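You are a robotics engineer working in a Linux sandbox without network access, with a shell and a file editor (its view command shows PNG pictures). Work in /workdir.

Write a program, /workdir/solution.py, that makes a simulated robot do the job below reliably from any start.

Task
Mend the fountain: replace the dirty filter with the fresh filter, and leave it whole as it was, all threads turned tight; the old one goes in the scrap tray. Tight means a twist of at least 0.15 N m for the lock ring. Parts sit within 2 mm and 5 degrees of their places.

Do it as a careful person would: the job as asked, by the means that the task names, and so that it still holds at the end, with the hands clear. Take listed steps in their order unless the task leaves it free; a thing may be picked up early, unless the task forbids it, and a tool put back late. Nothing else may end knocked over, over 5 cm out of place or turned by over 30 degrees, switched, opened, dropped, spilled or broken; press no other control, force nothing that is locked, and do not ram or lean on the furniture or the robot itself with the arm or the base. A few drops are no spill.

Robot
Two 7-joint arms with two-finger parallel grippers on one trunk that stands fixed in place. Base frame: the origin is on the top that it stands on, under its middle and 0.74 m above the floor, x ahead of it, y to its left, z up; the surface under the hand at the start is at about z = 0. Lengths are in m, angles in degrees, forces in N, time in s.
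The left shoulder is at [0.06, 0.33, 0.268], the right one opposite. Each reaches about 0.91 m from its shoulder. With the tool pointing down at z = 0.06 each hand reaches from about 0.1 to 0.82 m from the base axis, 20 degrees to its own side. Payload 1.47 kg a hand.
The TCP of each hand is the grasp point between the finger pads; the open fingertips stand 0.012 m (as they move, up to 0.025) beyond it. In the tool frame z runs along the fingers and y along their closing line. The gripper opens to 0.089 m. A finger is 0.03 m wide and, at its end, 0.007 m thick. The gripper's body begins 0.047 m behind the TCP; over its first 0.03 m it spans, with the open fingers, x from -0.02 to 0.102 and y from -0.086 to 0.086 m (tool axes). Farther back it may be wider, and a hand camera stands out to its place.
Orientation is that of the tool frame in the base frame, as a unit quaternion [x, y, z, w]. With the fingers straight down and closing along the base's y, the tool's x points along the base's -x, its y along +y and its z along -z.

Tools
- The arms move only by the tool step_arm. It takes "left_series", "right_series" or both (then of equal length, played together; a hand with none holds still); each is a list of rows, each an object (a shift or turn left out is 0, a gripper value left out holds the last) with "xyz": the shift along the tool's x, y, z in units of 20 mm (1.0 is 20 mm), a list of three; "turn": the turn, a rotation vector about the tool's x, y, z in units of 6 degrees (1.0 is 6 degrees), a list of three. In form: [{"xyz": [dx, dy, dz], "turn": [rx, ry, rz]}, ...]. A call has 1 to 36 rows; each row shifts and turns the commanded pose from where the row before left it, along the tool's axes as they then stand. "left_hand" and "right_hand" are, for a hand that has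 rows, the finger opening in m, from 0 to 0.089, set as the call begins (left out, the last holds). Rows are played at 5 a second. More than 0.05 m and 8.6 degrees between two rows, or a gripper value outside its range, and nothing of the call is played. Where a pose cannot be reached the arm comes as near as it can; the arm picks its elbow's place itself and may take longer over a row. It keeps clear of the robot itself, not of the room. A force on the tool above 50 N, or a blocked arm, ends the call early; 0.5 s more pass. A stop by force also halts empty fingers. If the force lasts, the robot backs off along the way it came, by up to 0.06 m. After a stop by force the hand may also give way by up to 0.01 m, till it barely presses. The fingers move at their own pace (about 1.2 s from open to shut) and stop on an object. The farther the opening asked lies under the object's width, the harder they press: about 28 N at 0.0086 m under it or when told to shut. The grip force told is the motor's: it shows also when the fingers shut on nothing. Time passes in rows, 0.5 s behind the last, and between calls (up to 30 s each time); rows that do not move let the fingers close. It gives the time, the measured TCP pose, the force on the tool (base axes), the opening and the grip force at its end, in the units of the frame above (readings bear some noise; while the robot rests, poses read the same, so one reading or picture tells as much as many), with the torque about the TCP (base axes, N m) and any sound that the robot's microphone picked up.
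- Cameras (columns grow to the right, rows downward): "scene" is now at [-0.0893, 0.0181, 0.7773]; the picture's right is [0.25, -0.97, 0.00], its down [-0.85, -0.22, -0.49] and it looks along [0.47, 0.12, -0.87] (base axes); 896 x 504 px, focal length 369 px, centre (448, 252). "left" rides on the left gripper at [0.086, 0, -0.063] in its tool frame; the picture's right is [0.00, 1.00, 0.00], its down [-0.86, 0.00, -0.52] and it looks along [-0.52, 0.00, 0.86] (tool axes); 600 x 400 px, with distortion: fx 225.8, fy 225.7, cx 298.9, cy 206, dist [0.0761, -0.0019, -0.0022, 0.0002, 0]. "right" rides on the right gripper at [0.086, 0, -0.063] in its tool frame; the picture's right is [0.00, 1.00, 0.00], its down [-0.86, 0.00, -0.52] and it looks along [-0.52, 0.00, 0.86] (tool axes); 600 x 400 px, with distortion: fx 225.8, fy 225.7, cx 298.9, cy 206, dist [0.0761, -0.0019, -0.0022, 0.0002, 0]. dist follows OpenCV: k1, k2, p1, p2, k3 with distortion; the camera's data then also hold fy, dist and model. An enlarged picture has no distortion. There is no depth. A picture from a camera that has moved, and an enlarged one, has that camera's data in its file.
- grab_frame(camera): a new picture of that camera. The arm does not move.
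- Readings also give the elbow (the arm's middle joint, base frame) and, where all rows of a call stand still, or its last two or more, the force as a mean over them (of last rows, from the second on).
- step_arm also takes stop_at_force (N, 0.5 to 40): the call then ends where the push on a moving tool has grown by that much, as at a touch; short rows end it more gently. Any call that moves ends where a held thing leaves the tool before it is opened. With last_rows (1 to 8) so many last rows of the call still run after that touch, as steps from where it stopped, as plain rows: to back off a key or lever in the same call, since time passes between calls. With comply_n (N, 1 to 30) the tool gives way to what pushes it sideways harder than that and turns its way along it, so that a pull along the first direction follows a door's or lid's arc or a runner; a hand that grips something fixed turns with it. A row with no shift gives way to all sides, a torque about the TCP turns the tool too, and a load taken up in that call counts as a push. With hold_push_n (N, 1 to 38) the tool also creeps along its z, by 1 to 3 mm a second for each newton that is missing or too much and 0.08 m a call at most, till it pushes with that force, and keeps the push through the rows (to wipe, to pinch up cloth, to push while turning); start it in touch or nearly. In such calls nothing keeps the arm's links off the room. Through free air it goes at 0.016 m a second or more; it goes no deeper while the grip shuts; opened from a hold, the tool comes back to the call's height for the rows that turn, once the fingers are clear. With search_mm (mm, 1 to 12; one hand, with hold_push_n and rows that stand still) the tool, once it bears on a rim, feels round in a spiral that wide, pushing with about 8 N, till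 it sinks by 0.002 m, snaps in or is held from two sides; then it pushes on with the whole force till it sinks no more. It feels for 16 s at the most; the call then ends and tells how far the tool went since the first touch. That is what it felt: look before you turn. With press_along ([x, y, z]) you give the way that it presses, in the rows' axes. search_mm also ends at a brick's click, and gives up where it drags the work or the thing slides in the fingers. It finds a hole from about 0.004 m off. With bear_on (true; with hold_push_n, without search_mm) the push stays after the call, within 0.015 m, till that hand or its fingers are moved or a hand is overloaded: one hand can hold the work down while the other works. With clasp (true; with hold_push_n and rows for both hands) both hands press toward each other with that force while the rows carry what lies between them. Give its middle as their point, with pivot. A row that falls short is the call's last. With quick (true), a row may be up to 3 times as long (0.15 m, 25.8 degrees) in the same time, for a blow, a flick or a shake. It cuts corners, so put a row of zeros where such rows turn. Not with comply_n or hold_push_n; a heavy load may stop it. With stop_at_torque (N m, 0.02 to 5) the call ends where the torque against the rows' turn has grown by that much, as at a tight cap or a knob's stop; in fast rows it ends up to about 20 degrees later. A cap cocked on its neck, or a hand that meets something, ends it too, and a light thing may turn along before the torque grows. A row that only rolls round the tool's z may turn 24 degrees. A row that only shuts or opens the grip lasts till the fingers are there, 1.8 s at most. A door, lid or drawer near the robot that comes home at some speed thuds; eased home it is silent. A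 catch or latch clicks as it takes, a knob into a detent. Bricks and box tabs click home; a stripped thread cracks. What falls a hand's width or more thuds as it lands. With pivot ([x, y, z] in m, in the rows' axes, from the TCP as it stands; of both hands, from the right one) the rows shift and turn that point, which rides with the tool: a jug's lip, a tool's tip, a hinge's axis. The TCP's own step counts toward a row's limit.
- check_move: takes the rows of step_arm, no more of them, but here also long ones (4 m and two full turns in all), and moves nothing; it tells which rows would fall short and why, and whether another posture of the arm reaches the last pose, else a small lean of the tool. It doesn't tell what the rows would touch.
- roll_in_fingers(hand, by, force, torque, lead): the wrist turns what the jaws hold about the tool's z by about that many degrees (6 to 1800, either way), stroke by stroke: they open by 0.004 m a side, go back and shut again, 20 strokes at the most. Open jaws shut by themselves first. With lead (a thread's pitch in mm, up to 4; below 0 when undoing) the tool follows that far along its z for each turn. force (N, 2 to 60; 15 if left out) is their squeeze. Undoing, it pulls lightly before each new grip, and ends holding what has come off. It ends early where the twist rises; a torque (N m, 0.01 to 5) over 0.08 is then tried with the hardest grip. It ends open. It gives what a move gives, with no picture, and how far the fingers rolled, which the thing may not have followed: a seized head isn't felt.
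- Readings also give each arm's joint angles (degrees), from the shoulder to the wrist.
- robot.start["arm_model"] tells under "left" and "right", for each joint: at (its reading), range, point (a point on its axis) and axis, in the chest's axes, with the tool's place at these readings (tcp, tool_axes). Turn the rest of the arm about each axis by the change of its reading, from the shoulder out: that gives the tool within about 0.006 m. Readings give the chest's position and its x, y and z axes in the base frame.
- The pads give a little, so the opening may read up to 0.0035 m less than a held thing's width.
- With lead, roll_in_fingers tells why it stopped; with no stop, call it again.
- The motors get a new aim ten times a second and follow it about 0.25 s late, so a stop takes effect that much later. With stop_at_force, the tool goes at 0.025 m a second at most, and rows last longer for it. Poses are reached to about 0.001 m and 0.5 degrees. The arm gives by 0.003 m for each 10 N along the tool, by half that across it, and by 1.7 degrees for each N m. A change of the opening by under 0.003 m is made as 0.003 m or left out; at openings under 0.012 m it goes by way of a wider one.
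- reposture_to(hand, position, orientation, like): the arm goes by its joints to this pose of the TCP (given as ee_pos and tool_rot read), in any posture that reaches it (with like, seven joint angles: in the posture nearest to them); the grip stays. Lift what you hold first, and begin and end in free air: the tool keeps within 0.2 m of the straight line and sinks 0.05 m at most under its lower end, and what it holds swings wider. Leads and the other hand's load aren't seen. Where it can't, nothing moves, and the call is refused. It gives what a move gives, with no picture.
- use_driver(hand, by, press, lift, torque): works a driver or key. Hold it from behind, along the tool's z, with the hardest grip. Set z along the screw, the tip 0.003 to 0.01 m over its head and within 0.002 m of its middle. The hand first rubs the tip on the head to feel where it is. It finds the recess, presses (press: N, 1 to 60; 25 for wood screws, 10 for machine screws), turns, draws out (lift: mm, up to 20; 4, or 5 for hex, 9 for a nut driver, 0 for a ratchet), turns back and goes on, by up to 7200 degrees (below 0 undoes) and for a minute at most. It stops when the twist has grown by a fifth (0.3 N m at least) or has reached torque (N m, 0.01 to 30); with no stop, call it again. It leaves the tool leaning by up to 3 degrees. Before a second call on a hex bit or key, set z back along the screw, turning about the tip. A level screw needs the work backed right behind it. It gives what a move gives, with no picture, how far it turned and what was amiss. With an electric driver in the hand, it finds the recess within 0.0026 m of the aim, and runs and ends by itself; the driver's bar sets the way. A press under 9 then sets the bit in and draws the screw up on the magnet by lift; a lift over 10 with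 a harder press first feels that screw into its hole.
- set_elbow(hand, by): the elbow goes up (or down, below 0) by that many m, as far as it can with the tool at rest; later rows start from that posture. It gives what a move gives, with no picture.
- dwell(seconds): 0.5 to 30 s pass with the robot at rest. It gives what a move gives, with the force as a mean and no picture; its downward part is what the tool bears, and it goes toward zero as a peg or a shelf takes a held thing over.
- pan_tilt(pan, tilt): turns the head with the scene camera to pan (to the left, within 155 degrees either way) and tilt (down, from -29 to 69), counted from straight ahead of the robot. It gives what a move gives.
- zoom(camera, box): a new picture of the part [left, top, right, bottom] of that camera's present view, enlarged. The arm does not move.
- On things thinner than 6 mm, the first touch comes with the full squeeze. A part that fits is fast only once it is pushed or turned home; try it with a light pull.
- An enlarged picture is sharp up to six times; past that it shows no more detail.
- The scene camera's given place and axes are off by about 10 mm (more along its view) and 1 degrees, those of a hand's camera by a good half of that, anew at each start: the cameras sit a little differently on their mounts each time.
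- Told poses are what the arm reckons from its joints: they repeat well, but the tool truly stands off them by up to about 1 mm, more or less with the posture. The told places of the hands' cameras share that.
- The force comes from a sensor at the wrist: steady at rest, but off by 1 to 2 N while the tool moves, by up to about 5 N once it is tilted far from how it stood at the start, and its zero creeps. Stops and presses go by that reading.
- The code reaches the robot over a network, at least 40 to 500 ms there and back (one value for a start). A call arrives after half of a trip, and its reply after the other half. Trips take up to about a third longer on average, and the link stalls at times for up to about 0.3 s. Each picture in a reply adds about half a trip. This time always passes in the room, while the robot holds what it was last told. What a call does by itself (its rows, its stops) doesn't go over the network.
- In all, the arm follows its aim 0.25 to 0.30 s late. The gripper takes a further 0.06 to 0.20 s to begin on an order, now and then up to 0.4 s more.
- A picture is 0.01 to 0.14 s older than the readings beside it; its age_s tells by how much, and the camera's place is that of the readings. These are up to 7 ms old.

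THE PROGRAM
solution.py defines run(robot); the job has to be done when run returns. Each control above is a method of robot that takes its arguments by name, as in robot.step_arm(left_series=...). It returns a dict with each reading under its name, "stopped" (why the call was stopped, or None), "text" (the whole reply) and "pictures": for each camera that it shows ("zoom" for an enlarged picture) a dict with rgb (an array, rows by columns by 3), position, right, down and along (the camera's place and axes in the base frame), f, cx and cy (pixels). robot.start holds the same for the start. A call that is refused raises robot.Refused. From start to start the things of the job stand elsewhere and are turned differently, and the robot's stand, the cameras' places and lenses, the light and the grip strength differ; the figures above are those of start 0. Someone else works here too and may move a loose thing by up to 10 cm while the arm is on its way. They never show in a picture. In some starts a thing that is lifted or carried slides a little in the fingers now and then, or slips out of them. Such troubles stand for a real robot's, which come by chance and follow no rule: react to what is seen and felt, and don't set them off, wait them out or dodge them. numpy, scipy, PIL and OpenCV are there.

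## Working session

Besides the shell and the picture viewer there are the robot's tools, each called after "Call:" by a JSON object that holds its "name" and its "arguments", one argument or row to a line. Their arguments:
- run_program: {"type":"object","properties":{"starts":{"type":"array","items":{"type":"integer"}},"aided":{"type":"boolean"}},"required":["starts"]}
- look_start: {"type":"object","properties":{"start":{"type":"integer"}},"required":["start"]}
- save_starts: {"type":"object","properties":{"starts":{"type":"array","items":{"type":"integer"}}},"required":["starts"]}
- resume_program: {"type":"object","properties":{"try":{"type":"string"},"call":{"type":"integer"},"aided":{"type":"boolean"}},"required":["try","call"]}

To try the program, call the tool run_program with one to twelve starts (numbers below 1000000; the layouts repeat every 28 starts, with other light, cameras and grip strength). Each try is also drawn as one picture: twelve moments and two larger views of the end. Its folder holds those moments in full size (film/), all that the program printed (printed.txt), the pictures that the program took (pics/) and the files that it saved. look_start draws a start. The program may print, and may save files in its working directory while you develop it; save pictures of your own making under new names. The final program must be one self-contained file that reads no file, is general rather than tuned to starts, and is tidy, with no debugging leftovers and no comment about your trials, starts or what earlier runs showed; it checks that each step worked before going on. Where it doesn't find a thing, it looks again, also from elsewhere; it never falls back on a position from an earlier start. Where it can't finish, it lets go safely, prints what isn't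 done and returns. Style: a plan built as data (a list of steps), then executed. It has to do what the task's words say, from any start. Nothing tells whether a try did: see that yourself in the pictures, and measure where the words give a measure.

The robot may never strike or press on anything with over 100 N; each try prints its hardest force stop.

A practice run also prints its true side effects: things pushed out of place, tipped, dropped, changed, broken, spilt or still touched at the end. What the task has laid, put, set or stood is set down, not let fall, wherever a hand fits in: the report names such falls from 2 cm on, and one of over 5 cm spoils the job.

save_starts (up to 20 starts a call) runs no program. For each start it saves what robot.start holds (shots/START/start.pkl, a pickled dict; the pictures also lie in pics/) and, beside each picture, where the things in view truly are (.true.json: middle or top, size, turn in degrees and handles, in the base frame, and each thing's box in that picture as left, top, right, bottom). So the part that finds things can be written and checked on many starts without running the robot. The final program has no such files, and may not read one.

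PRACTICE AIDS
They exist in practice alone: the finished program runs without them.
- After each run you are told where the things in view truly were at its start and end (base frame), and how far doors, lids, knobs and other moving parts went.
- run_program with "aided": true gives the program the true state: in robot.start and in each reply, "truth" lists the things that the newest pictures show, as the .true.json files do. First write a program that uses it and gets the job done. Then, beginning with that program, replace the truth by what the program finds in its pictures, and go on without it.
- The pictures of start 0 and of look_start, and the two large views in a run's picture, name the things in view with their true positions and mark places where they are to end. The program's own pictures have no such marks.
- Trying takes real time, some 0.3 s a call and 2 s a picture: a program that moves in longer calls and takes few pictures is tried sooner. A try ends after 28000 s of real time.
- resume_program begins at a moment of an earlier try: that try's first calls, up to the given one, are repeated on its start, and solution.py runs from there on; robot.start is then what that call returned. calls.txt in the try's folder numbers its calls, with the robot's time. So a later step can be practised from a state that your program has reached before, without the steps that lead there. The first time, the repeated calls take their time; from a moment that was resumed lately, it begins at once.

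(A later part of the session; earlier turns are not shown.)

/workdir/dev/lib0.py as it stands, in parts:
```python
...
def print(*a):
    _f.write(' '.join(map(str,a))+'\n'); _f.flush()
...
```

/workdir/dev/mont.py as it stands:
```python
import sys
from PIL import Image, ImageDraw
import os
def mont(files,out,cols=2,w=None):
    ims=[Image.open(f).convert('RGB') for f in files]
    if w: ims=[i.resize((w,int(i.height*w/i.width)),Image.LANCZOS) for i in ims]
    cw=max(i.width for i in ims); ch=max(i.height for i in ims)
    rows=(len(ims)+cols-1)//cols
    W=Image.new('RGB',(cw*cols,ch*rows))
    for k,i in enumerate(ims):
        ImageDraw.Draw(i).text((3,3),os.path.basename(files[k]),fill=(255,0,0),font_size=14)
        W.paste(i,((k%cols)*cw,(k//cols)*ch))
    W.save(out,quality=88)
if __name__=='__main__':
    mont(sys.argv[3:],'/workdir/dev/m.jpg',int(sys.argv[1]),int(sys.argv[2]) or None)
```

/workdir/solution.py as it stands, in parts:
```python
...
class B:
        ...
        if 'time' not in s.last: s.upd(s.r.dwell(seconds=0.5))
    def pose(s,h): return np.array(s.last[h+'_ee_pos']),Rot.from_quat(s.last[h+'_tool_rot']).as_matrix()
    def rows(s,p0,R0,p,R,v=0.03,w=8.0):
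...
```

```bash
cd /workdir
cat > dev/col.py <<'E'
import pickle,json,numpy as np,cv2
def proj(P,p):
    d=np.array(p)-P['position']; z=d@P['along']; x=d@P['right']/z; y=d@P['down']/z
    if 'dist' in P:
        r=x*x+y*y;k=1+P['dist'][0]*r+P['dist'][1]*r*r; x*=k;y*=k
    return int(round(P['f']*x+P['cx'])),int(round(P['f']*y+P['cy']))
from PIL import Image
out=[]
for s in range(0,28):
    d=pickle.load(open(f'shots/{s}/start.pkl','rb'))
    line=''
    for c in ['scene','left','right']:
        rgb=cv2.GaussianBlur(d['pictures'][c]['rgb'].astype(np.float32),(0,0),1.2)+4
        a=np.log(rgb[...,0]/rgb[...,1]); b=np.log(rgb[...,1]/rgb[...,2])
        m=(a>0.2)&(b>0)&(b<0.6)
        line+=' | %s a %.2f %.2f %.2f b %.2f %.2f %.2f G %3.0f'%(c[0],*np.percentile(a[m],[10,50,90]),*np.percentile(b[m],[10,50,90]),np.median(rgb[...,1][m]))
        if s in(3,21) and c!='right':
            out.append(cv2.resize(np.vstack([d['pictures'][c]['rgb'],cv2.applyColorMap(np.clip(a*255,0,255).astype(np.uint8),cv2.COLORMAP_JET)[...,::-1]]),(450,560)))
    if s%2: print(s,line)
Image.fromarray(np.hstack(out)).save('dev/m.jpg',quality=90)
E
python3 dev/col.py
```

```text
1  | s a 0.29 0.39 0.43 b 0.20 0.29 0.35 G  85 | l a 0.29 0.40 0.60 b 0.21 0.32 0.41 G  72 | r a 0.32 0.42 0.51 b 0.22 0.32 0.42 G  75
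3  | s a 0.28 0.34 0.39 b 0.15 0.22 0.29 G  59 | l a 0.30 0.43 0.50 b 0.17 0.30 0.38 G  82 | r a 0.26 0.36 0.43 b 0.18 0.26 0.38 G  67
5  | s a 0.35 0.44 0.48 b 0.21 0.30 0.36 G  60 | l a 0.27 0.41 0.47 b 0.14 0.28 0.37 G  84 | r a 0.28 0.38 0.44 b 0.14 0.24 0.32 G  70
7  | s a 0.33 0.40 0.44 b 0.19 0.26 0.33 G  71 | l a 0.33 0.49 0.62 b 0.15 0.30 0.39 G  67 | r a 0.27 0.39 0.45 b 0.11 0.23 0.31 G  61
9  | s a 0.31 0.42 0.47 b 0.16 0.27 0.33 G  72 | l a 0.27 0.42 0.62 b 0.11 0.24 0.35 G  79 | r a 0.27 0.36 0.42 b 0.10 0.19 0.26 G  76
11  | s a 0.31 0.41 0.45 b 0.21 0.30 0.36 G  66 | l a 0.27 0.40 0.59 b 0.17 0.28 0.38 G  88 | r a 0.28 0.38 0.47 b 0.15 0.25 0.34 G  78
13  | s a 0.27 0.40 0.44 b 0.16 0.28 0.36 G  64 | l a 0.28 0.39 0.46 b 0.18 0.29 0.37 G  67 | r a 0.34 0.41 0.45 b 0.21 0.30 0.36 G  71
15  | s a 0.33 0.42 0.47 b 0.19 0.28 0.35 G  60 | l a 0.26 0.40 0.45 b 0.14 0.27 0.35 G 108 | r a 0.24 0.34 0.40 b 0.16 0.26 0.33 G  92
17  | s a 0.32 0.42 0.47 b 0.15 0.25 0.32 G  60 | l a 0.28 0.41 0.54 b 0.14 0.25 0.35 G  74 | r a 0.28 0.36 0.46 b 0.12 0.20 0.30 G  83
19  | s a 0.34 0.42 0.47 b 0.22 0.31 0.38 G  72 | l a 0.30 0.43 0.64 b 0.18 0.30 0.42 G  81 | r a 0.26 0.37 0.45 b 0.12 0.25 0.34 G  69
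21  | s a 0.35 0.45 0.51 b 0.17 0.28 0.35 G  56 | l a 0.29 0.40 0.48 b 0.12 0.24 0.33 G  68 | r a 0.34 0.41 0.46 b 0.17 0.26 0.34 G  61
23  | s a 0.31 0.46 0.51 b 0.22 0.33 0.40 G  63 | l a 0.29 0.41 0.56 b 0.17 0.29 0.39 G  63 | r a 0.29 0.40 0.46 b 0.15 0.27 0.35 G  71
25  | s a 0.32 0.44 0.49 b 0.23 0.34 0.41 G  53 | l a 0.27 0.41 0.49 b 0.13 0.27 0.35 G  73 | r a 0.28 0.38 0.45 b 0.17 0.28 0.36 G  74
27  | s a 0.27 0.37 0.42 b 0.09 0.20 0.27 G  61 | l a 0.26 0.36 0.48 b 0.10 0.21 0.29 G  70 | r a 0.28 0.35 0.40 b 0.13 0.21 0.29 G  66
```

View /workdir/dev/m.jpg

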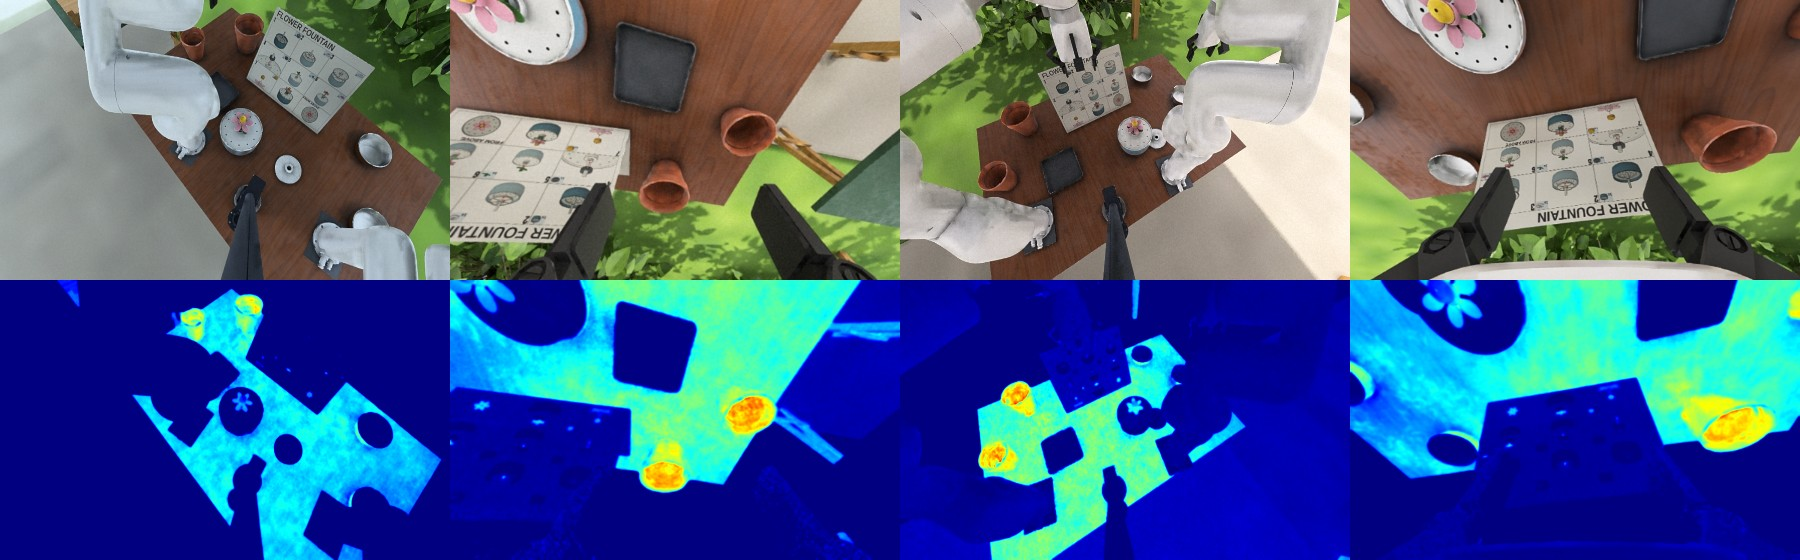

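```bash
cd /workdir; df -h . | tail -1; mkdir -p src; cat > src/a_base.py <<'E'
"""Replace the filter of the flower fountain.

The parts are strung on the post of the basin. They are taken off from the top down and
parked on the table, the filters are swapped, and the parts go back in reverse order.
Lengths are in m, angles in degrees, and poses are 4 x 4 matrices in the base frame.
"""
from dataclasses import dataclass, field
from itertools import product

import cv2
import numpy as np
from scipy import ndimage
from scipy.optimize import least_squares
from scipy.spatial.transform import Rotation


class Trouble(Exception):
    """A step did not work out."""


# ---------------------------------------------------------------- geometry

def shift(x=0.0, y=0.0, z=0.0):
    pose = np.eye(4)
    pose[:3, 3] = x, y, z
    return pose


def turn(x=0.0, y=0.0, z=0.0):
    """The turn by a rotation vector."""
    pose = np.eye(4)
    pose[:3, :3] = cv2.Rodrigues(np.radians([x, y, z]))[0]
    return pose


def inverse(pose):
    return np.linalg.inv(pose)


def carry(pose, points):
    return np.asarray(points) @ pose[:3, :3].T + pose[:3, 3]


def turn_of(pose):
    return Rotation.from_matrix(pose[:3, :3]).as_rotvec(degrees=True)


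def nudged(pose, change):
    """The pose after a shift (mm) and a turn in its own axes."""
    return pose @ shift(*np.asarray(change[:3]) / 1000) @ turn(*change[3:])


def length(vectors):
    return np.linalg.norm(vectors, axis=-1)


def unit(vectors):
    return vectors / np.maximum(length(vectors), 1e-12)[..., None]


def wrap(angle, period=360):
    return (angle + period / 2) % period - period / 2


def bearing(vector):
    return np.degrees(np.arctan2(vector[1], vector[0]))


def around(radius, angles, z=0.0):
    angles = np.radians(angles)
    return np.stack(np.broadcast_arrays(radius * np.cos(angles), radius * np.sin(angles), z), -1)


def swing(start, end):
    """The shortest turn that takes one direction to another."""
    axis = np.cross(start, end)
    return turn(*unit(axis) * np.degrees(np.arctan2(length(axis), np.dot(start, end))))


def tilt_of(pose):
    return np.degrees(np.arccos(np.clip(pose[2, 2], -1, 1)))


def yaw_of(pose):
    return bearing((swing(pose[:3, 2], (0, 0, 1)) @ pose)[:3, 0])


def pointing(heading, lean=0.0):
    """The tool pointing down with its camera looking along the heading, leaning to the camera's side."""
    return turn(z=heading) @ turn(y=180 - lean)
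E
cat > dev/proxy.py <<'E'


# ======== development wrapper (not part of the final program) ========
import pickle as _pk, traceback as _tb, time as _time
_log = open('log.txt', 'w')
def LOG(*a):
    _log.write(' '.join(str(np.round(x, 4).tolist()) if isinstance(x, (np.ndarray, float)) else str(x) for x in a) + '\n'); _log.flush()
class _Proxy:
    def __init__(s, robot):
        s._r = robot; s.Refused = robot.Refused; s.start = robot.start; s.rec = []; s.state = {}; s.n = 0; s.truth = {}
        s._note('start', {}, robot.start)
    def _note(s, name, kw, r):
        if 'time' in r: s.state = {k: v for k, v in r.items() if k.startswith(('left_', 'right_', 'time'))}
        for t in r.get('truth') or []: s.truth[t['name']] = dict(t, n=s.n)
        pics = {c: {k: v for k, v in p.items() if k != 'rgb'} for c, p in r['pictures'].items()}
        extra = {k: v for k, v in r.items() if not (k.startswith(('left_', 'right_', 'chest', 'head', 'stopped ')) or k in ('text', 'time', 'truth', 'pictures', 'arm_model') or 'joints allow' in k) and v}
        s.rec.append(dict(n=s.n, name=name, kw={k: (len(v) if 'series' in k else v) for k, v in kw.items()}, state=s.state, truth=r.get('truth'), pics=pics, extra=extra))
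    def __getattr__(s, name):
        def call(**kw):
            try: r = getattr(s._r, name)(**kw)
            except s.Refused as e:
                LOG('REFUSED', name, e); raise
            if name != 'check_move': s.n += 1
            s._note(name, kw, r); return r
        return call
_run = run
def run(robot):
    global PROXY
    PROXY = _Proxy(robot); t0 = _time.time()
    try: _run(PROXY)
    except Exception: LOG(_tb.format_exc()); raise
    finally:
        LOG('real', round(_time.time() - t0), 'cpu', round(_time.process_time()))
        _pk.dump(PROXY.rec, open('rec.pkl', 'wb'))
E
cat > dev/collect.py <<'E'

class Arm:
    def __init__(s,robot,name,st):
        s.robot=robot;s.name=name;s.st=st;s.side=1 if name=='left' else -1
        s.shoulder=np.array([0.06,0.33*s.side,0.268])
    def read(s,k): return np.array(s.st[f'{s.name}_{k}'])
    @property
    def pose(s):
        T=shift(*s.read('ee_pos'));T[:3,:3]=Rotation.from_quat(s.read('tool_rot')).as_matrix();return T
    def az(s,T): return bearing(carry(T,[0,0,-0.247])-s.shoulder)
    def head(s,T): return yaw_of(T@turn(y=180))
    def wind(s,T): return wrap(s.head(T)-s.az(T)-180)
    def span(s,T):
        w=carry(T,[0,0,-0.247])-s.shoulder; return np.hypot(length(w[:2])-0.076,w[2])
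    def go(s,T1,grip=None):
        T0=s.pose; j7=s.side*s.read('joint angles')[6]; w0=j7+wrap(s.wind(T0)-j7)
        dh=s.wind(T1)-w0+s.az(T1)-s.az(T0); h0=s.head(T0)
        l0,l1=[turn_of(turn(z=-s.head(T))@T@turn(y=180)) for T in(T0,T1)]
        a,b=T0[:3,3]-s.shoulder,T1[:3,3]-s.shoulder
        n=int(max(abs(dh)/7,length(l1-l0)/4,length(b-a)/0.025))+1
        P=[T0]+[shift(*(s.shoulder+around(length(a[:2])*(1-t)+t*length(b[:2]),bearing(a)*(1-t)+t*bearing(b),a[2]*(1-t)+t*b[2])))@turn(z=h0+t*dh)@turn(*(l0*(1-t)+l1*t))@turn(y=180) for t in np.arange(1,n+1)/n]
        rows=[{'xyz':((inverse(A)@B)[:3,3]/0.02).tolist(),'turn':(turn_of(inverse(A)@B)/6).tolist()} for A,B in zip(P,P[1:])]
        while rows:
            c=s.robot.check_move(**{s.name+'_series':rows[:36]})
            if 'every row' not in c['text']: LOG(s.name,'CHECK',c['text'],T1[:3,3],s.span(T1),s.wind(T1)); return False
            r=s.robot.step_arm(**{s.name+'_series':rows[:36]},**({s.name+'_hand':grip} if grip is not None else {})); rows=rows[36:]; s.st.update(r)
            if r['stopped']: LOG('STOP',r['stopped']); return False
        LOG(s.name,r['time'],T1[:3,3],'span',round(s.span(T1),3),'wind',round(s.wind(T1)),'az',round(s.az(T1)),s.read('joint angles'),(s.pose-T1)[:3,3]*1000)
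        return True
def run(robot):
    st=dict(robot.start); arms=[Arm(robot,n,st) for n in('left','right')]
    c=np.array([t for t in robot.start['truth'] if t['name']=='drinking dish'][0]['centre'])
    def post(a,az): return shift(*(a.shoulder+around(0.36,az*a.side,0.13)))@pointing(az*a.side+180,-25)
    for a in arms:
        a.go(post(a,50)); robot.grab_frame(camera=a.name)
    robot.grab_frame(camera='scene')
    for a in arms:
        for az in (0,-50):
            a.go(post(a,az)); robot.grab_frame(camera=a.name)
        az=bearing(c-a.shoulder)
        for w,lean,z,g in((-110,0,0.25,0.089),(0,0,0.23,0.03),(0,-20,0.25,0.089),(110,0,0.25,0.089),(60,20,0.24,0.089)):
            T=shift(c[0],c[1],z)@pointing(az+180+w,lean)
            if lean: T=shift(*c)@pointing(az+180+w,lean)@shift(0,0,-(z-0.07))
            if a.span(T)>0.63 or not a.go(T,g): continue
            q=carry(inverse(a.pose),c)-[0.086,0,-0.063]; d=q@[-.517,0,.856]; u=299+226*q[1]/d; v=206+226*(q@[-.856,0,-.517])/d; r=226*0.105/d
            robot.zoom(camera=a.name,box=[u-1.5*r,v-r,u+1.5*r,v+r])
            if g<0.05: robot.zoom(camera=a.name,box=[209,200,389,320])
        a.go(shift(z=0.1)@a.pose)
        a.go(post(a,-40));a.go(post(a,50))
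E
cat src/a_base.py dev/collect.py dev/proxy.py > solution.py
```

```text
/dev/vda        252G  1.5G   80G   2% /
```

Call:
{"name": "run_program", "arguments": {
  "starts": [0,26,13],
  "aided": true
}}

```text
start 0: the program ran to its end; ended at 81 s after 63 calls; force stops 0; side effects: none; picture: runs/011_start0/film.png
truly, at the start (base frame, m): fountain basin middle [0.281, 0.115, 0.08], turned -102.0 degrees; drinking dish middle [0.281, 0.115, 0.081], turned -102.0 degrees; fresh filter middle [0.337, -0.236, 0.011], turned -87.0 degrees; flower stem middle [0.281, 0.115, 0.122], turned -102.0 degrees; petal ring middle [0.281, 0.115, 0.144], turned -102.0 degrees; lock ring middle [0.281, 0.115, 0.1], turned -102.0 degrees; nozzle cap middle [0.281, 0.115, 0.16], turned -102.0 degrees; scrap top [0.316, 0.332, 0.004], turned -97.0 degrees; fountain leaflet middle [0.567, -0.002, 0.132], turned -92.0 degrees; scrap tray middle [0.316, 0.332, 0.011], turned -97.0 degrees
truly, at the end (base frame, m): fountain basin middle [0.281, 0.115, 0.08], turned -102.0 degrees; drinking dish middle [0.281, 0.115, 0.081], turned -102.0 degrees; fresh filter middle [0.337, -0.236, 0.011], turned -87.0 degrees; flower stem middle [0.281, 0.115, 0.122], turned -102.0 degrees; petal ring middle [0.281, 0.115, 0.144], turned -102.0 degrees; lock ring middle [0.281, 0.115, 0.1], turned -102.0 degrees; nozzle cap middle [0.281, 0.115, 0.16], turned -102.0 degrees; dirty filter middle [0.281, 0.115, 0.063], turned -102.0 degrees; scrap top [0.316, 0.332, 0.004], turned -97.0 degrees; clay flowerpot middle [0.422, 0.57, 0.052], turned -97.0 degrees; steel cat dish middle [0.267, -0.468, 0.021], turned -97.0 degrees

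start 26: the program ran to its end; ended at 69 s after 51 calls; force stops 0; side effects: none; picture: runs/011_start26/film.png
truly, at the start (base frame, m): fountain basin middle [0.083, 0.174, 0.072], turned -98.0 degrees; drinking dish middle [0.083, 0.174, 0.074], turned -98.0 degrees; fresh filter middle [0.158, -0.093, 0.004], turned -88.0 degrees; flower stem middle [0.083, 0.174, 0.114], turned -98.0 degrees; petal ring middle [0.083, 0.174, 0.136], turned -98.0 degrees; nozzle cap middle [0.083, 0.174, 0.153], turned -98.0 degrees; scrap top [0.298, 0.384, -0.003], turned -91.0 degrees; steel cat dish middle [0.604, -0.281, 0.014], turned -91.0 degrees; clay flowerpot middle [0.376, 0.633, 0.045], turned -91.0 degrees; clay flowerpot middle [0.614, 0.479, 0.056], turned -91.0 degrees; scrap tray middle [0.298, 0.384, 0.004], turned -91.0 degrees; steel cat dish middle [0.342, -0.417, 0.014], turned -91.0 degrees
truly, at the end (base frame, m): fountain basin middle [0.083, 0.174, 0.072], turned -98.0 degrees; drinking dish middle [0.083, 0.174, 0.074], turned -98.0 degrees; fresh filter middle [0.158, -0.093, 0.004], turned -88.0 degrees; flower stem middle [0.083, 0.174, 0.114], turned -98.0 degrees; petal ring middle [0.083, 0.174, 0.136], turned -98.0 degrees; lock ring middle [0.083, 0.174, 0.093], turned -98.0 degrees; nozzle cap middle [0.083, 0.174, 0.153], turned -98.0 degrees; scrap top [0.298, 0.384, -0.003], turned -91.0 degrees; clay flowerpot middle [0.376, 0.633, 0.045], turned -91.0 degrees; steel cat dish middle [0.342, -0.417, 0.014], turned -91.0 degrees

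start 13: the program ran to its end; ended at 83 s after 59 calls; force stops 0; side effects: none; picture: runs/011_start13/film.png
truly, at the start (base frame, m): fountain basin middle [0.254, -0.282, 0.084], turned -112.0 degrees; drinking dish middle [0.254, -0.282, 0.085], turned -112.0 degrees; fresh filter middle [0.218, -0.335, 0.001], turned -76.0 degrees; flower stem middle [0.259, -0.274, 0.125], turned -111.0 degrees; petal ring middle [0.261, -0.27, 0.146], turned -111.0 degrees; lock ring middle [0.256, -0.278, 0.103], turned -112.0 degrees; nozzle cap middle [0.263, -0.268, 0.162], turned -112.0 degrees; dirty filter middle [0.252, -0.285, 0.067], turned -112.0 degrees; scrap top [0.276, 0.216, -0.006], turned -94.0 degrees; fountain leaflet middle [0.565, -0.094, 0.123], turned -97.0 degrees; steel cat dish middle [0.268, -0.586, 0.012], turned -94.0 degrees; steel cat dish middle [0.538, -0.467, 0.012], turned -94.0 degrees
truly, at the end (base frame, m): fountain basin middle [0.254, -0.282, 0.084], turned -112.0 degrees; drinking dish middle [0.254, -0.282, 0.085], turned -112.0 degrees; fresh filter middle [0.218, -0.335, 0.001], turned -76.0 degrees; flower stem middle [0.259, -0.274, 0.125], turned -111.0 degrees; petal ring middle [0.261, -0.27, 0.146], turned -111.0 degrees; lock ring middle [0.256, -0.278, 0.103], turned -112.0 degrees; nozzle cap middle [0.263, -0.268, 0.162], turned -112.0 degrees; scrap top [0.276, 0.216, -0.006], turned -94.0 degrees; steel cat dish middle [0.268, -0.586, 0.012], turned -94.0 degrees; clay flowerpot middle [0.37, 0.459, 0.043], turned -94.0 degrees
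```

```bash
cd /workdir; for d in $(ls -d runs/* | tail -3 | head -2); do echo $d; cut -c1-300 $d/log.txt; done
```

```text
runs/011_start0
left 7.3 [0.2914, 0.6058, 0.398] span 0.397 wind 0 az 50 [-19.2, -45.5, -19.4, 132.8, -21.2, 67.1, 18.0] [0.4965, 0.824, -0.6]
right 14.8 [0.2914, -0.6058, 0.398] span 0.397 wind 0 az -50 [-36.8, -42.8, -8.5, 133.5, -9.2, 64.0, 7.8] [-0.2035, -0.324, -0.4]
left 18.3 [0.42, 0.33, 0.398] span 0.397 wind 0 az 0 [8.9, -42.2, -5.6, 133.2, -6.1, 64.2, 5.3] [-0.1, -0.9, 0.6]
left 21.8 [0.2914, 0.0542, 0.398] span 0.397 wind 0 az -50 [35.7, -42.8, 9.4, 133.3, 9.5, 64.2, -8.1] [0.5965, -0.324, 0.2]
left 25.6 [0.281, 0.115, 0.25] span 0.326 wind -110 az -44 [60.8, -34.0, -13.8, 143.1, -8.1, 70.3, -102.5] [0.5, -0.4, -0.3]
left 29.6 [0.281, 0.115, 0.23] span 0.313 wind 0 az -44 [35.9, -32.6, 7.2, 145.9, 4.4, 66.6, -3.9] [0.1, -0.4, 1.0]
left 31.8 [0.2369, 0.1579, 0.2501] span 0.231 wind 0 az -44 [39.1, -70.7, 3.8, 166.6, 5.3, 64.0, -4.5] [-0.4731, 0.1711, -0.4447]
left 35.9 [0.281, 0.115, 0.25] span 0.326 wind 110 az -44 [1.3, -41.5, 34.6, 142.3, 22.8, 74.7, 88.1] [-0.2, -0.6, -0.1]
left 38.3 [0.3369, 0.1308, 0.2407] span 0.383 wind 42 az -26 [6.0, -13.9, 18.7, 127.7, 17.3, 82.1, 34.4] [0.9502, 0.58, -0.7477]
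left 40.0 [0.3379, 0.1314, 0.34] span 0.445 wind 42 az -26 [5.7, -15.6, 17.0, 113.0, 16.8, 98.1, 37.5] [-1.1, 0.1, 0.0]
left 43.1 [0.3358, 0.0986, 0.398] span 0.397 wind 0 az -40 [22.7, -42.9, 11.3, 133.0, 11.7, 64.8, -10.0] [0.524, -0.6965, 0.3]
left 48.0 [0.2914, 0.6058, 0.398] span 0.397 wind 0 az 50 [-27.3, -43.9, -14.7, 133.4, -15.3, 65.4, 13.3] [0.4965, -0.176, -2.7]
right 51.3 [0.42, -0.33, 0.398] span 0.397 wind 0 az 0 [-8.4, -42.3, 5.6, 133.3, 5.7, 63.9, -4.8] [0.7, 0.4, 1.5]
right 54.8 [0.2914, -0.0542, 0.398] span 0.397 wind 0 az 50 [19.4, -45.8, 19.2, 132.7, 21.0, 67.1, -18.0] [-0.0035, -0.276, 1.4]
right 58.5 [0.281, 0.115, 0.25] span 0.479 wind -110 az 64 [-42.6, -26.1, 93.8, 106.8, 27.7, 73.3, 89.5] [0.6, 0.5, 0.2]
right 62.5 [0.281, 0.115, 0.23] span 0.47 wind 0 az 64 [-55.0, -12.5, 114.0, 109.7, 12.6, 66.1, -9.5] [-0.5, 0.7, 0.0]
right 64.7 [0.2536, 0.0599, 0.2501] span 0.348 wind 0 az 64 [-63.5, 32.3, 132.0, 139.4, -35.5, 47.0, 26.5] [0.3833, -0.3617, 0.1553]
right 68.8 [0.281, 0.115, 0.25] span 0.479 wind 110 az 64 [-9.5, 39.9, 93.3, 105.1, -40.6, 80.9, -80.7] [0.5, 0.1, -0.6]
right 71.3 [0.2488, 0.1634, 0.2407] span 0.545 wind 48 az 76 [31.1, 36.2, 63.4, 83.8, -41.7, 97.5, -27.7] [-0.5327, -0.2347, -0.5477]
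right 73.1 [0.2483, 0.1632, 0.3402] span 0.589 wind 48 az 76 [39.3, 34.5, 61.2, 65.4, -40.9, 112.2, -33.8] [0.2, 0.1, 0.6]
right 76.2 [0.3358, -0.0986, 0.398] span 0.397 wind 0 az 40 [-13.2, -53.2, 30.1, 130.9, 36.7, 76.2, -31.5] [-0.676, -0.4035, 0.5]
right 81.2 [0.2914, -0.6058, 0.398] span 0.397 wind 0 az -50 [-64.1, -42.8, 9.2, 132.9, 9.5, 64.8, -8.2] [-0.3035, 0.376, 2.5]
real 52 cpu 1
runs/011_start13
left 7.4 [0.2914, 0.6058, 0.398] span 0.397 wind 0 az 50 [-32.6, -43.5, -11.4, 133.5, -11.8, 64.6, 10.2] [-1.0035, -0.476, -0.5]
right 12.4 [0.2914, -0.6058, 0.398] span 0.397 wind 0 az -50 [-28.7, -43.7, -13.5, 133.0, -14.7, 65.6, 12.7] [0.0965, 0.676, -0.1]
left 16.3 [0.42, 0.33, 0.398] span 0.397 wind 0 az 0 [-4.8, -41.9, 3.4, 133.3, 2.8, 63.9, -2.4] [0.0, 0.3, -0.8]
left 20.1 [0.2914, 0.0542, 0.398] span 0.397 wind 0 az -50 [23.9, -45.0, 16.6, 133.2, 17.9, 66.0, -15.6] [-0.7035, 0.176, 0.7]
left 25.1 [0.254, -0.282, 0.25] span 0.611 wind -110 az -72 [56.8, 39.0, 26.6, 61.5, -16.0, 82.9, -102.5] [-0.3, -0.9, 1.2]
left 29.4 [0.254, -0.282, 0.23] span 0.603 wind 0 az -72 [66.4, 35.9, 9.5, 66.9, -5.6, 77.4, 3.2] [-0.6, 0.6, 0.5]
left 31.8 [0.2354, -0.2233, 0.2541] span 0.473 wind 0 az -72 [61.9, 6.6, 11.0, 111.5, -2.4, 42.0, 1.8] [0.303, 0.6143, 0.4553]
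left 36.1 [0.254, -0.282, 0.25] span 0.611 wind 110 az -72 [72.5, 36.9, -0.3, 61.6, 0.7, 81.7, 109.8] [-0.2, -1.1, -0.1]
left CHECK left hand would fall short: row 4 (row 4: the arm is stretched; short by 0.011 m and 0.0 degrees; no clear posture reaches the last pose from here; it does with the tool turned by [-12.0, -9.0, 0.0] degrees about the base axes) [0.2538, -0.2831, 0.3499] 0.6563 109.9842
left 41.0 [0.3358, 0.0986, 0.398] span 0.397 wind 0 az -40 [66.2, -44.8, -16.7, 133.2, -18.1, 65.9, 15.3] [0.624, 0.0035, -0.8]
left 46.0 [0.2914, 0.6058, 0.398] span 0.397 wind 0 az 50 [14.3, -58.3, -33.5, 129.6, -44.3, 82.4, 37.6] [0.7965, 1.124, 2.7]
right 49.5 [0.42, -0.33, 0.398] span 0.397 wind 0 az 0 [-1.1, -42.5, 0.7, 133.8, 0.7, 63.5, -0.6] [-1.5, -0.1, 0.2]
right 53.2 [0.2914, -0.0542, 0.398] span 0.397 wind 0 az 50 [27.1, -44.0, 14.6, 132.9, 15.8, 65.9, -13.8] [-0.5035, 0.024, 0.1]
right 58.5 [0.254, -0.282, 0.25] span 0.26 wind -110 az 14 [-22.4, -65.8, 23.2, 155.3, 21.2, 88.9, 83.4] [0.1, -0.7, -0.2]
right 62.9 [0.254, -0.282, 0.23] span 0.243 wind 0 az 14 [11.7, -59.8, 1.6, 159.9, 1.4, 80.0, -1.7] [0.0, -0.4, 0.1]
right 65.4 [0.1942, -0.2968, 0.2541] span 0.219 wind 0 az 14 [11.9, -104.1, 0.5, 169.5, 1.2, 94.6, -1.7] [-0.4384, -0.1136, 0.5553]
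right 69.7 [0.254, -0.282, 0.25] span 0.26 wind 110 az 14 [55.9, -67.8, -26.4, 154.7, -24.3, 91.0, -79.2] [0.4, 0.6, 0.2]
right 72.4 [0.2701, -0.2261, 0.2447] span 0.305 wind 36 az 38 [48.0, -35.2, -7.8, 144.0, -15.0, 88.2, -28.9] [-0.0268, 0.1378, -0.4477]
right 74.5 [0.2701, -0.226, 0.3443] span 0.38 wind 35 az 38 [47.3, -34.7, -5.7, 127.5, -13.8, 103.9, -32.3] [0.1, -0.3, 0.5]
right 77.8 [0.3358, -0.0986, 0.398] span 0.397 wind 0 az 40 [40.8, -42.1, -0.5, 133.5, -0.8, 63.7, 0.9] [0.524, -0.4035, -0.2]
right 82.9 [0.2914, -0.6058, 0.398] span 0.397 wind 0 az -50 [-9.0, -48.3, -25.0, 132.1, -27.9, 70.3, 23.9] [0.9965, -0.424, -1.5]
real 53 cpu 1
```

Call:
{"name": "run_program", "arguments": {
  "starts": [1,4,7,10,12,20,23,27],
  "aided": true
}}

```text
start 1: the program ran to its end; ended at 82 s after 61 calls; force stops 0; side effects: none; picture: runs/012_start1/film.png
truly, at the start (base frame, m): fountain basin middle [0.232, 0.12, 0.079], turned -136.0 degrees; drinking dish middle [0.232, 0.12, 0.081], turned -136.0 degrees; fresh filter middle [0.212, -0.153, 0.01], turned -88.0 degrees; flower stem middle [0.232, 0.12, 0.121], turned -136.0 degrees; petal ring middle [0.232, 0.12, 0.143], turned -136.0 degrees; nozzle cap middle [0.232, 0.12, 0.159], turned -136.0 degrees; dirty filter middle [0.232, 0.12, 0.062], turned -136.0 degrees; fountain leaflet middle [0.541, 0.138, 0.132], turned -93.0 degrees; clay flowerpot middle [0.524, 0.527, 0.062], turned -87.0 degrees; clay flowerpot middle [0.276, 0.664, 0.052], turned -87.0 degrees; scrap tray middle [0.215, 0.41, 0.01], turned -87.0 degrees
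truly, at the end (base frame, m): fountain basin middle [0.232, 0.12, 0.079], turned -136.0 degrees; drinking dish middle [0.232, 0.12, 0.081], turned -136.0 degrees; fresh filter middle [0.212, -0.153, 0.01], turned -88.0 degrees; flower stem middle [0.232, 0.12, 0.121], turned -136.0 degrees; petal ring middle [0.232, 0.12, 0.143], turned -136.0 degrees; lock ring middle [0.232, 0.12, 0.099], turned -136.0 degrees; nozzle cap middle [0.232, 0.12, 0.159], turned -136.0 degrees; scrap top [0.215, 0.41, 0.003], turned -87.0 degrees; clay flowerpot middle [0.276, 0.664, 0.052], turned -87.0 degrees; clay flowerpot middle [0.524, 0.527, 0.062], turned -87.0 degrees; scrap tray middle [0.215, 0.41, 0.01], turned -87.0 degrees; steel cat dish middle [0.313, -0.386, 0.02], turned -87.0 degrees

start 4: the program ran to its end; ended at 80 s after 63 calls; force stops 0; side effects: none; picture: runs/012_start4/film.png
truly, at the start (base frame, m): fountain basin middle [0.27, -0.171, 0.079], turned -124.0 degrees; drinking dish middle [0.27, -0.171, 0.081], turned -124.0 degrees; fresh filter middle [0.245, -0.281, 0.008], turned -101.0 degrees; flower stem middle [0.271, -0.167, 0.121], turned -126.0 degrees; petal ring middle [0.271, -0.166, 0.143], turned -127.0 degrees; lock ring middle [0.27, -0.17, 0.099], turned -124.0 degrees; nozzle cap middle [0.271, -0.165, 0.16], turned -124.0 degrees; scrap top [0.222, 0.118, -0.001], turned 68.0 degrees; steel cat dish middle [0.392, -0.462, 0.016], turned -78.0 degrees; fountain leaflet middle [0.496, 0.148, 0.127], turned -86.0 degrees
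truly, at the end (base frame, m): fountain basin middle [0.27, -0.171, 0.079], turned -124.0 degrees; drinking dish middle [0.27, -0.171, 0.081], turned -124.0 degrees; fresh filter middle [0.245, -0.281, 0.008], turned -101.0 degrees; flower stem middle [0.271, -0.167, 0.121], turned -126.0 degrees; petal ring middle [0.271, -0.166, 0.143], turned -127.0 degrees; lock ring middle [0.27, -0.17, 0.099], turned -124.0 degrees; nozzle cap middle [0.271, -0.165, 0.16], turned -124.0 degrees; scrap top [0.222, 0.118, -0.001], turned 68.0 degrees; clay flowerpot middle [0.199, 0.57, 0.047], turned -78.0 degrees; clay flowerpot middle [0.464, 0.472, 0.058], turned -78.0 degrees; steel cat dish middle [0.392, -0.462, 0.016], turned -78.0 degrees

start 7: the program ran to its end; ended at 94 s after 61 calls; force stops 0; side effects: none; picture: runs/012_start7/film.png
truly, at the start (base frame, m): fountain basin middle [0.23, 0.156, 0.077], turned -68.0 degrees; drinking dish middle [0.23, 0.156, 0.079], turned -68.0 degrees; fresh filter middle [0.196, -0.05, 0.009], turned -101.0 degrees; flower stem middle [0.23, 0.156, 0.119], turned -68.0 degrees; petal ring middle [0.23, 0.156, 0.141], turned -68.0 degrees; lock ring middle [0.23, 0.156, 0.098], turned -68.0 degrees; nozzle cap middle [0.23, 0.156, 0.158], turned -68.0 degrees; dirty filter middle [0.23, 0.156, 0.061], turned -68.0 degrees; scrap top [0.262, 0.547, 0.002], turned -89.0 degrees; fountain leaflet middle [0.524, 0.201, 0.13], turned -90.0 degrees; steel cat dish middle [0.593, -0.105, 0.019], turned -89.0 degrees; scrap tray middle [0.262, 0.547, 0.009], turned -89.0 degrees
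truly, at the end (base frame, m): fountain basin middle [0.23, 0.156, 0.077], turned -68.0 degrees; drinking dish middle [0.23, 0.156, 0.079], turned -68.0 degrees; fresh filter middle [0.196, -0.05, 0.009], turned -101.0 degrees; flower stem middle [0.23, 0.156, 0.119], turned -68.0 degrees; petal ring middle [0.23, 0.156, 0.141], turned -68.0 degrees; lock ring middle [0.23, 0.156, 0.098], turned -68.0 degrees; nozzle cap middle [0.23, 0.156, 0.158], turned -68.0 degrees; scrap top [0.262, 0.547, 0.002], turned -89.0 degrees; scrap tray middle [0.262, 0.547, 0.009], turned -89.0 degrees; clay flowerpot middle [0.33, 0.799, 0.05], turned -89.0 degrees; clay flowerpot middle [0.574, 0.654, 0.061], turned -89.0 degrees

start 10: the program ran to its end; ended at 83 s after 47 calls; force stops 0; side effects: none; picture: runs/012_start10/film.png
truly, at the start (base frame, m): fountain basin middle [0.158, -0.599, 0.093], turned -93.0 degrees; drinking dish middle [0.158, -0.598, 0.094], turned -93.0 degrees; fresh filter middle [0.145, -0.658, 0.01], turned -47.0 degrees; flower stem middle [0.16, -0.589, 0.134], turned -93.0 degrees; petal ring middle [0.161, -0.584, 0.155], turned -92.0 degrees; lock ring middle [0.159, -0.594, 0.112], turned -93.0 degrees; nozzle cap middle [0.162, -0.582, 0.171], turned -93.0 degrees; scrap top [-0.092, -0.14, 0.003], turned -57.0 degrees; fountain leaflet middle [0.255, -0.176, 0.131], turned -49.0 degrees; clay flowerpot middle [0.119, 0.114, 0.062], turned -57.0 degrees; steel cat dish middle [0.387, -0.783, 0.02], turned -57.0 degrees
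truly, at the end (base frame, m): fountain basin middle [0.158, -0.599, 0.093], turned -93.0 degrees; drinking dish middle [0.158, -0.598, 0.094], turned -93.0 degrees; fresh filter middle [0.145, -0.658, 0.01], turned -47.0 degrees; flower stem middle [0.16, -0.589, 0.134], turned -93.0 degrees; petal ring middle [0.161, -0.584, 0.155], turned -92.0 degrees; lock ring middle [0.159, -0.594, 0.112], turned -93.0 degrees; nozzle cap middle [0.162, -0.582, 0.171], turned -93.0 degrees; dirty filter middle [0.157, -0.602, 0.076], turned -93.0 degrees; scrap top [-0.092, -0.14, 0.003], turned -57.0 degrees; steel cat dish middle [0.387, -0.783, 0.02], turned -57.0 degrees

start 12: the program ran to its end; ended at 80 s after 60 calls; force stops 0; side effects: none; picture: runs/012_start12/film.png
truly, at the start (base frame, m): fountain basin middle [0.198, -0.138, 0.074], turned -100.0 degrees; drinking dish middle [0.198, -0.138, 0.076], turned -100.0 degrees; fresh filter middle [0.256, -0.27, 0.005], turned -68.0 degrees; flower stem middle [0.198, -0.138, 0.116], turned -100.0 degrees; petal ring middle [0.198, -0.138, 0.138], turned -100.0 degrees; lock ring middle [0.198, -0.138, 0.094], turned -100.0 degrees; nozzle cap middle [0.198, -0.138, 0.155], turned -100.0 degrees; scrap top [0.255, 0.243, -0.002], turned -78.0 degrees; steel cat dish middle [0.473, -0.529, 0.016], turned -78.0 degrees; fountain leaflet middle [0.57, 0.098, 0.127], turned -72.0 degrees; steel cat dish middle [0.699, -0.339, 0.016], turned -78.0 degrees
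truly, at the end (base frame, m): fountain basin middle [0.198, -0.138, 0.074], turned -100.0 degrees; drinking dish middle [0.198, -0.138, 0.076], turned -100.0 degrees; fresh filter middle [0.256, -0.27, 0.005], turned -68.0 degrees; flower stem middle [0.198, -0.138, 0.116], turned -100.0 degrees; petal ring middle [0.198, -0.138, 0.138], turned -100.0 degrees; lock ring middle [0.198, -0.138, 0.094], turned -100.0 degrees; nozzle cap middle [0.198, -0.138, 0.155], turned -100.0 degrees; dirty filter middle [0.198, -0.138, 0.057], turned -100.0 degrees; scrap top [0.255, 0.243, -0.002], turned -78.0 degrees; clay flowerpot middle [0.277, 0.503, 0.047], turned -78.0 degrees; steel cat dish middle [0.473, -0.529, 0.016], turned -78.0 degrees

start 20: the program ran to its end; ended at 65 s after 53 calls; force stops 0; side effects: none; picture: runs/012_start20/film.png
truly, at the start (base frame, m): fountain basin middle [0.246, 0.262, 0.074], turned -73.0 degrees; drinking dish middle [0.246, 0.262, 0.075], turned -73.0 degrees; fresh filter middle [0.235, -0.057, 0.005], turned -80.0 degrees; flower stem middle [0.246, 0.262, 0.116], turned -73.0 degrees; petal ring middle [0.246, 0.262, 0.138], turned -73.0 degrees; lock ring middle [0.246, 0.262, 0.094], turned -73.0 degrees; nozzle cap middle [0.246, 0.262, 0.154], turned -73.0 degrees; scrap top [0.202, 0.508, -0.002], turned -80.0 degrees; fountain leaflet middle [0.486, 0.196, 0.127], turned -76.0 degrees; steel cat dish middle [0.63, -0.085, 0.015], turned -80.0 degrees; scrap tray middle [0.202, 0.508, 0.005], turned -80.0 degrees; steel cat dish middle [0.399, -0.269, 0.015], turned -80.0 degrees; clay flowerpot middle [0.495, 0.663, 0.057], turned -80.0 degrees
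truly, at the end (base frame, m): fountain basin middle [0.246, 0.262, 0.074], turned -73.0 degrees; drinking dish middle [0.246, 0.262, 0.075], turned -73.0 degrees; fresh filter middle [0.235, -0.057, 0.005], turned -80.0 degrees; flower stem middle [0.246, 0.262, 0.116], turned -73.0 degrees; petal ring middle [0.246, 0.262, 0.138], turned -73.0 degrees; lock ring middle [0.246, 0.262, 0.094], turned -73.0 degrees; nozzle cap middle [0.246, 0.262, 0.154], turned -73.0 degrees; scrap top [0.202, 0.508, -0.002], turned -80.0 degrees; clay flowerpot middle [0.232, 0.768, 0.047], turned -80.0 degrees; clay flowerpot middle [0.495, 0.663, 0.057], turned -80.0 degrees; scrap tray middle [0.202, 0.508, 0.005], turned -80.0 degrees

start 23: the program ran to its end; ended at 89 s after 60 calls; force stops 0; side effects: none; picture: runs/012_start23/film.png
truly, at the start (base frame, m): fountain basin middle [0.319, 0.247, 0.075], turned -56.0 degrees; drinking dish middle [0.319, 0.247, 0.077], turned -56.0 degrees; fresh filter middle [0.382, 0.045, 0.006], turned -76.0 degrees; flower stem middle [0.319, 0.247, 0.117], turned -56.0 degrees; petal ring middle [0.319, 0.247, 0.139], turned -56.0 degrees; lock ring middle [0.319, 0.247, 0.095], turned -56.0 degrees; nozzle cap middle [0.319, 0.247, 0.156], turned -56.0 degrees; scrap top [0.269, 0.505, -0.001], turned -85.0 degrees; fountain leaflet middle [0.602, 0.212, 0.128], turned -93.0 degrees; scrap tray middle [0.269, 0.505, 0.006], turned -85.0 degrees; steel cat dish middle [0.637, -0.127, 0.017], turned -85.0 degrees; clay flowerpot middle [0.575, 0.631, 0.059], turned -85.0 degrees; clay flowerpot middle [0.323, 0.761, 0.048], turned -85.0 degrees
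truly, at the end (base frame, m): fountain basin middle [0.319, 0.247, 0.075], turned -56.0 degrees; drinking dish middle [0.319, 0.247, 0.077], turned -56.0 degrees; fresh filter middle [0.382, 0.045, 0.006], turned -76.0 degrees; flower stem middle [0.319, 0.247, 0.117], turned -56.0 degrees; petal ring middle [0.319, 0.247, 0.139], turned -56.0 degrees; lock ring middle [0.319, 0.247, 0.095], turned -56.0 degrees; nozzle cap middle [0.319, 0.247, 0.156], turned -56.0 degrees; scrap top [0.269, 0.505, -0.001], turned -85.0 degrees; clay flowerpot middle [0.323, 0.761, 0.048], turned -85.0 degrees; scrap tray middle [0.269, 0.505, 0.006], turned -85.0 degrees; clay flowerpot middle [0.575, 0.631, 0.059], turned -85.0 degrees

start 27: the program ran to its end; ended at 79 s after 62 calls; force stops 0; side effects: none; picture: runs/012_start27/film.png
truly, at the start (base frame, m): fountain basin middle [0.286, -0.205, 0.079], turned -119.0 degrees; drinking dish middle [0.286, -0.205, 0.081], turned -119.0 degrees; fresh filter middle [0.329, -0.372, 0.01], turned -76.0 degrees; flower stem middle [0.286, -0.205, 0.121], turned -119.0 degrees; petal ring middle [0.286, -0.205, 0.143], turned -119.0 degrees; lock ring middle [0.286, -0.205, 0.099], turned -119.0 degrees; nozzle cap middle [0.286, -0.205, 0.159], turned -119.0 degrees; dirty filter middle [0.286, -0.205, 0.062], turned -119.0 degrees; scrap top [0.219, 0.196, 0.003], turned -84.0 degrees; fountain leaflet middle [0.531, -0.029, 0.132], turned -87.0 degrees; steel cat dish middle [0.358, -0.594, 0.02], turned -84.0 degrees; steel cat dish middle [0.602, -0.428, 0.02], turned -84.0 degrees; scrap tray middle [0.219, 0.196, 0.01], turned -84.0 degrees
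truly, at the end (base frame, m): fountain basin middle [0.286, -0.205, 0.079], turned -119.0 degrees; drinking dish middle [0.286, -0.205, 0.081], turned -119.0 degrees; fresh filter middle [0.329, -0.372, 0.01], turned -76.0 degrees; flower stem middle [0.286, -0.205, 0.121], turned -119.0 degrees; petal ring middle [0.286, -0.205, 0.143], turned -119.0 degrees; lock ring middle [0.286, -0.205, 0.099], turned -119.0 degrees; nozzle cap middle [0.286, -0.205, 0.159], turned -119.0 degrees; dirty filter middle [0.286, -0.205, 0.062], turned -119.0 degrees; scrap top [0.219, 0.196, 0.003], turned -84.0 degrees; clay flowerpot middle [0.268, 0.452, 0.052], turned -84.0 degrees; steel cat dish middle [0.358, -0.594, 0.02], turned -84.0 degrees
```

```bash
cd /workdir; grep -h -E "CHECK|STOP|real" runs/012*/log.txt | cut -c1-200; python3 dev/mont.py 5 360 $(ls runs/011_start0/pics/*.png | tail -n +4)
```

```text
right CHECK right hand would fall short: row 4, 5, 6, 7, 8 (row 4: the arm would meet the other arm; short by 0.006 m and 6.0 degrees; no clear posture reaches the last pose from here; it does with th
real 53 cpu 1
real 52 cpu 1
left CHECK left hand would fall short: row 5, 6, 7, 8, 9, 10, 11, 12, 13, 14, 15, 16 (row 5: the arm would meet the other arm; short by 0.001 m and 6.0 degrees; another posture of the arm reaches the 
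real 53 cpu 1
right CHECK right hand would fall short: row 14, 15, 16 (row 14: the arm would meet the other arm; short by 0.001 m and 4.0 degrees; no clear posture reaches the last pose from here; it does with the 
right CHECK right hand would fall short: row 11, 12, 13, 14, 15, 16 (row 11: the arm would meet the other arm; short by 0.003 m and 6.0 degrees; no clear posture reaches the last pose from here; it do
right CHECK right hand would fall short: row 16, 17, 18, 19, 20, 21, 22, 23, 24, 25, 26, 27, 28, 29, 30, 31, 32 (row 16: the arm would meet the other arm; short by 0.0 m and 7.0 degrees; no clear post
real 44 cpu 1
real 55 cpu 1
left CHECK left hand would fall short: row 3, 4 (row 3: the arm is stretched; short by 0.021 m and 0.0 degrees; no clear posture reaches the last pose from here; it does with the tool turned by [-4.0,
real 54 cpu 1
real 53 cpu 1
right CHECK right hand would fall short: row 2, 3, 4, 5, 6, 7, 8 (row 2: the arm would meet the other arm; short by 0.003 m and 3.0 degrees; no clear posture reaches the last pose from here) [0.1921, 
real 59 cpu 1
```

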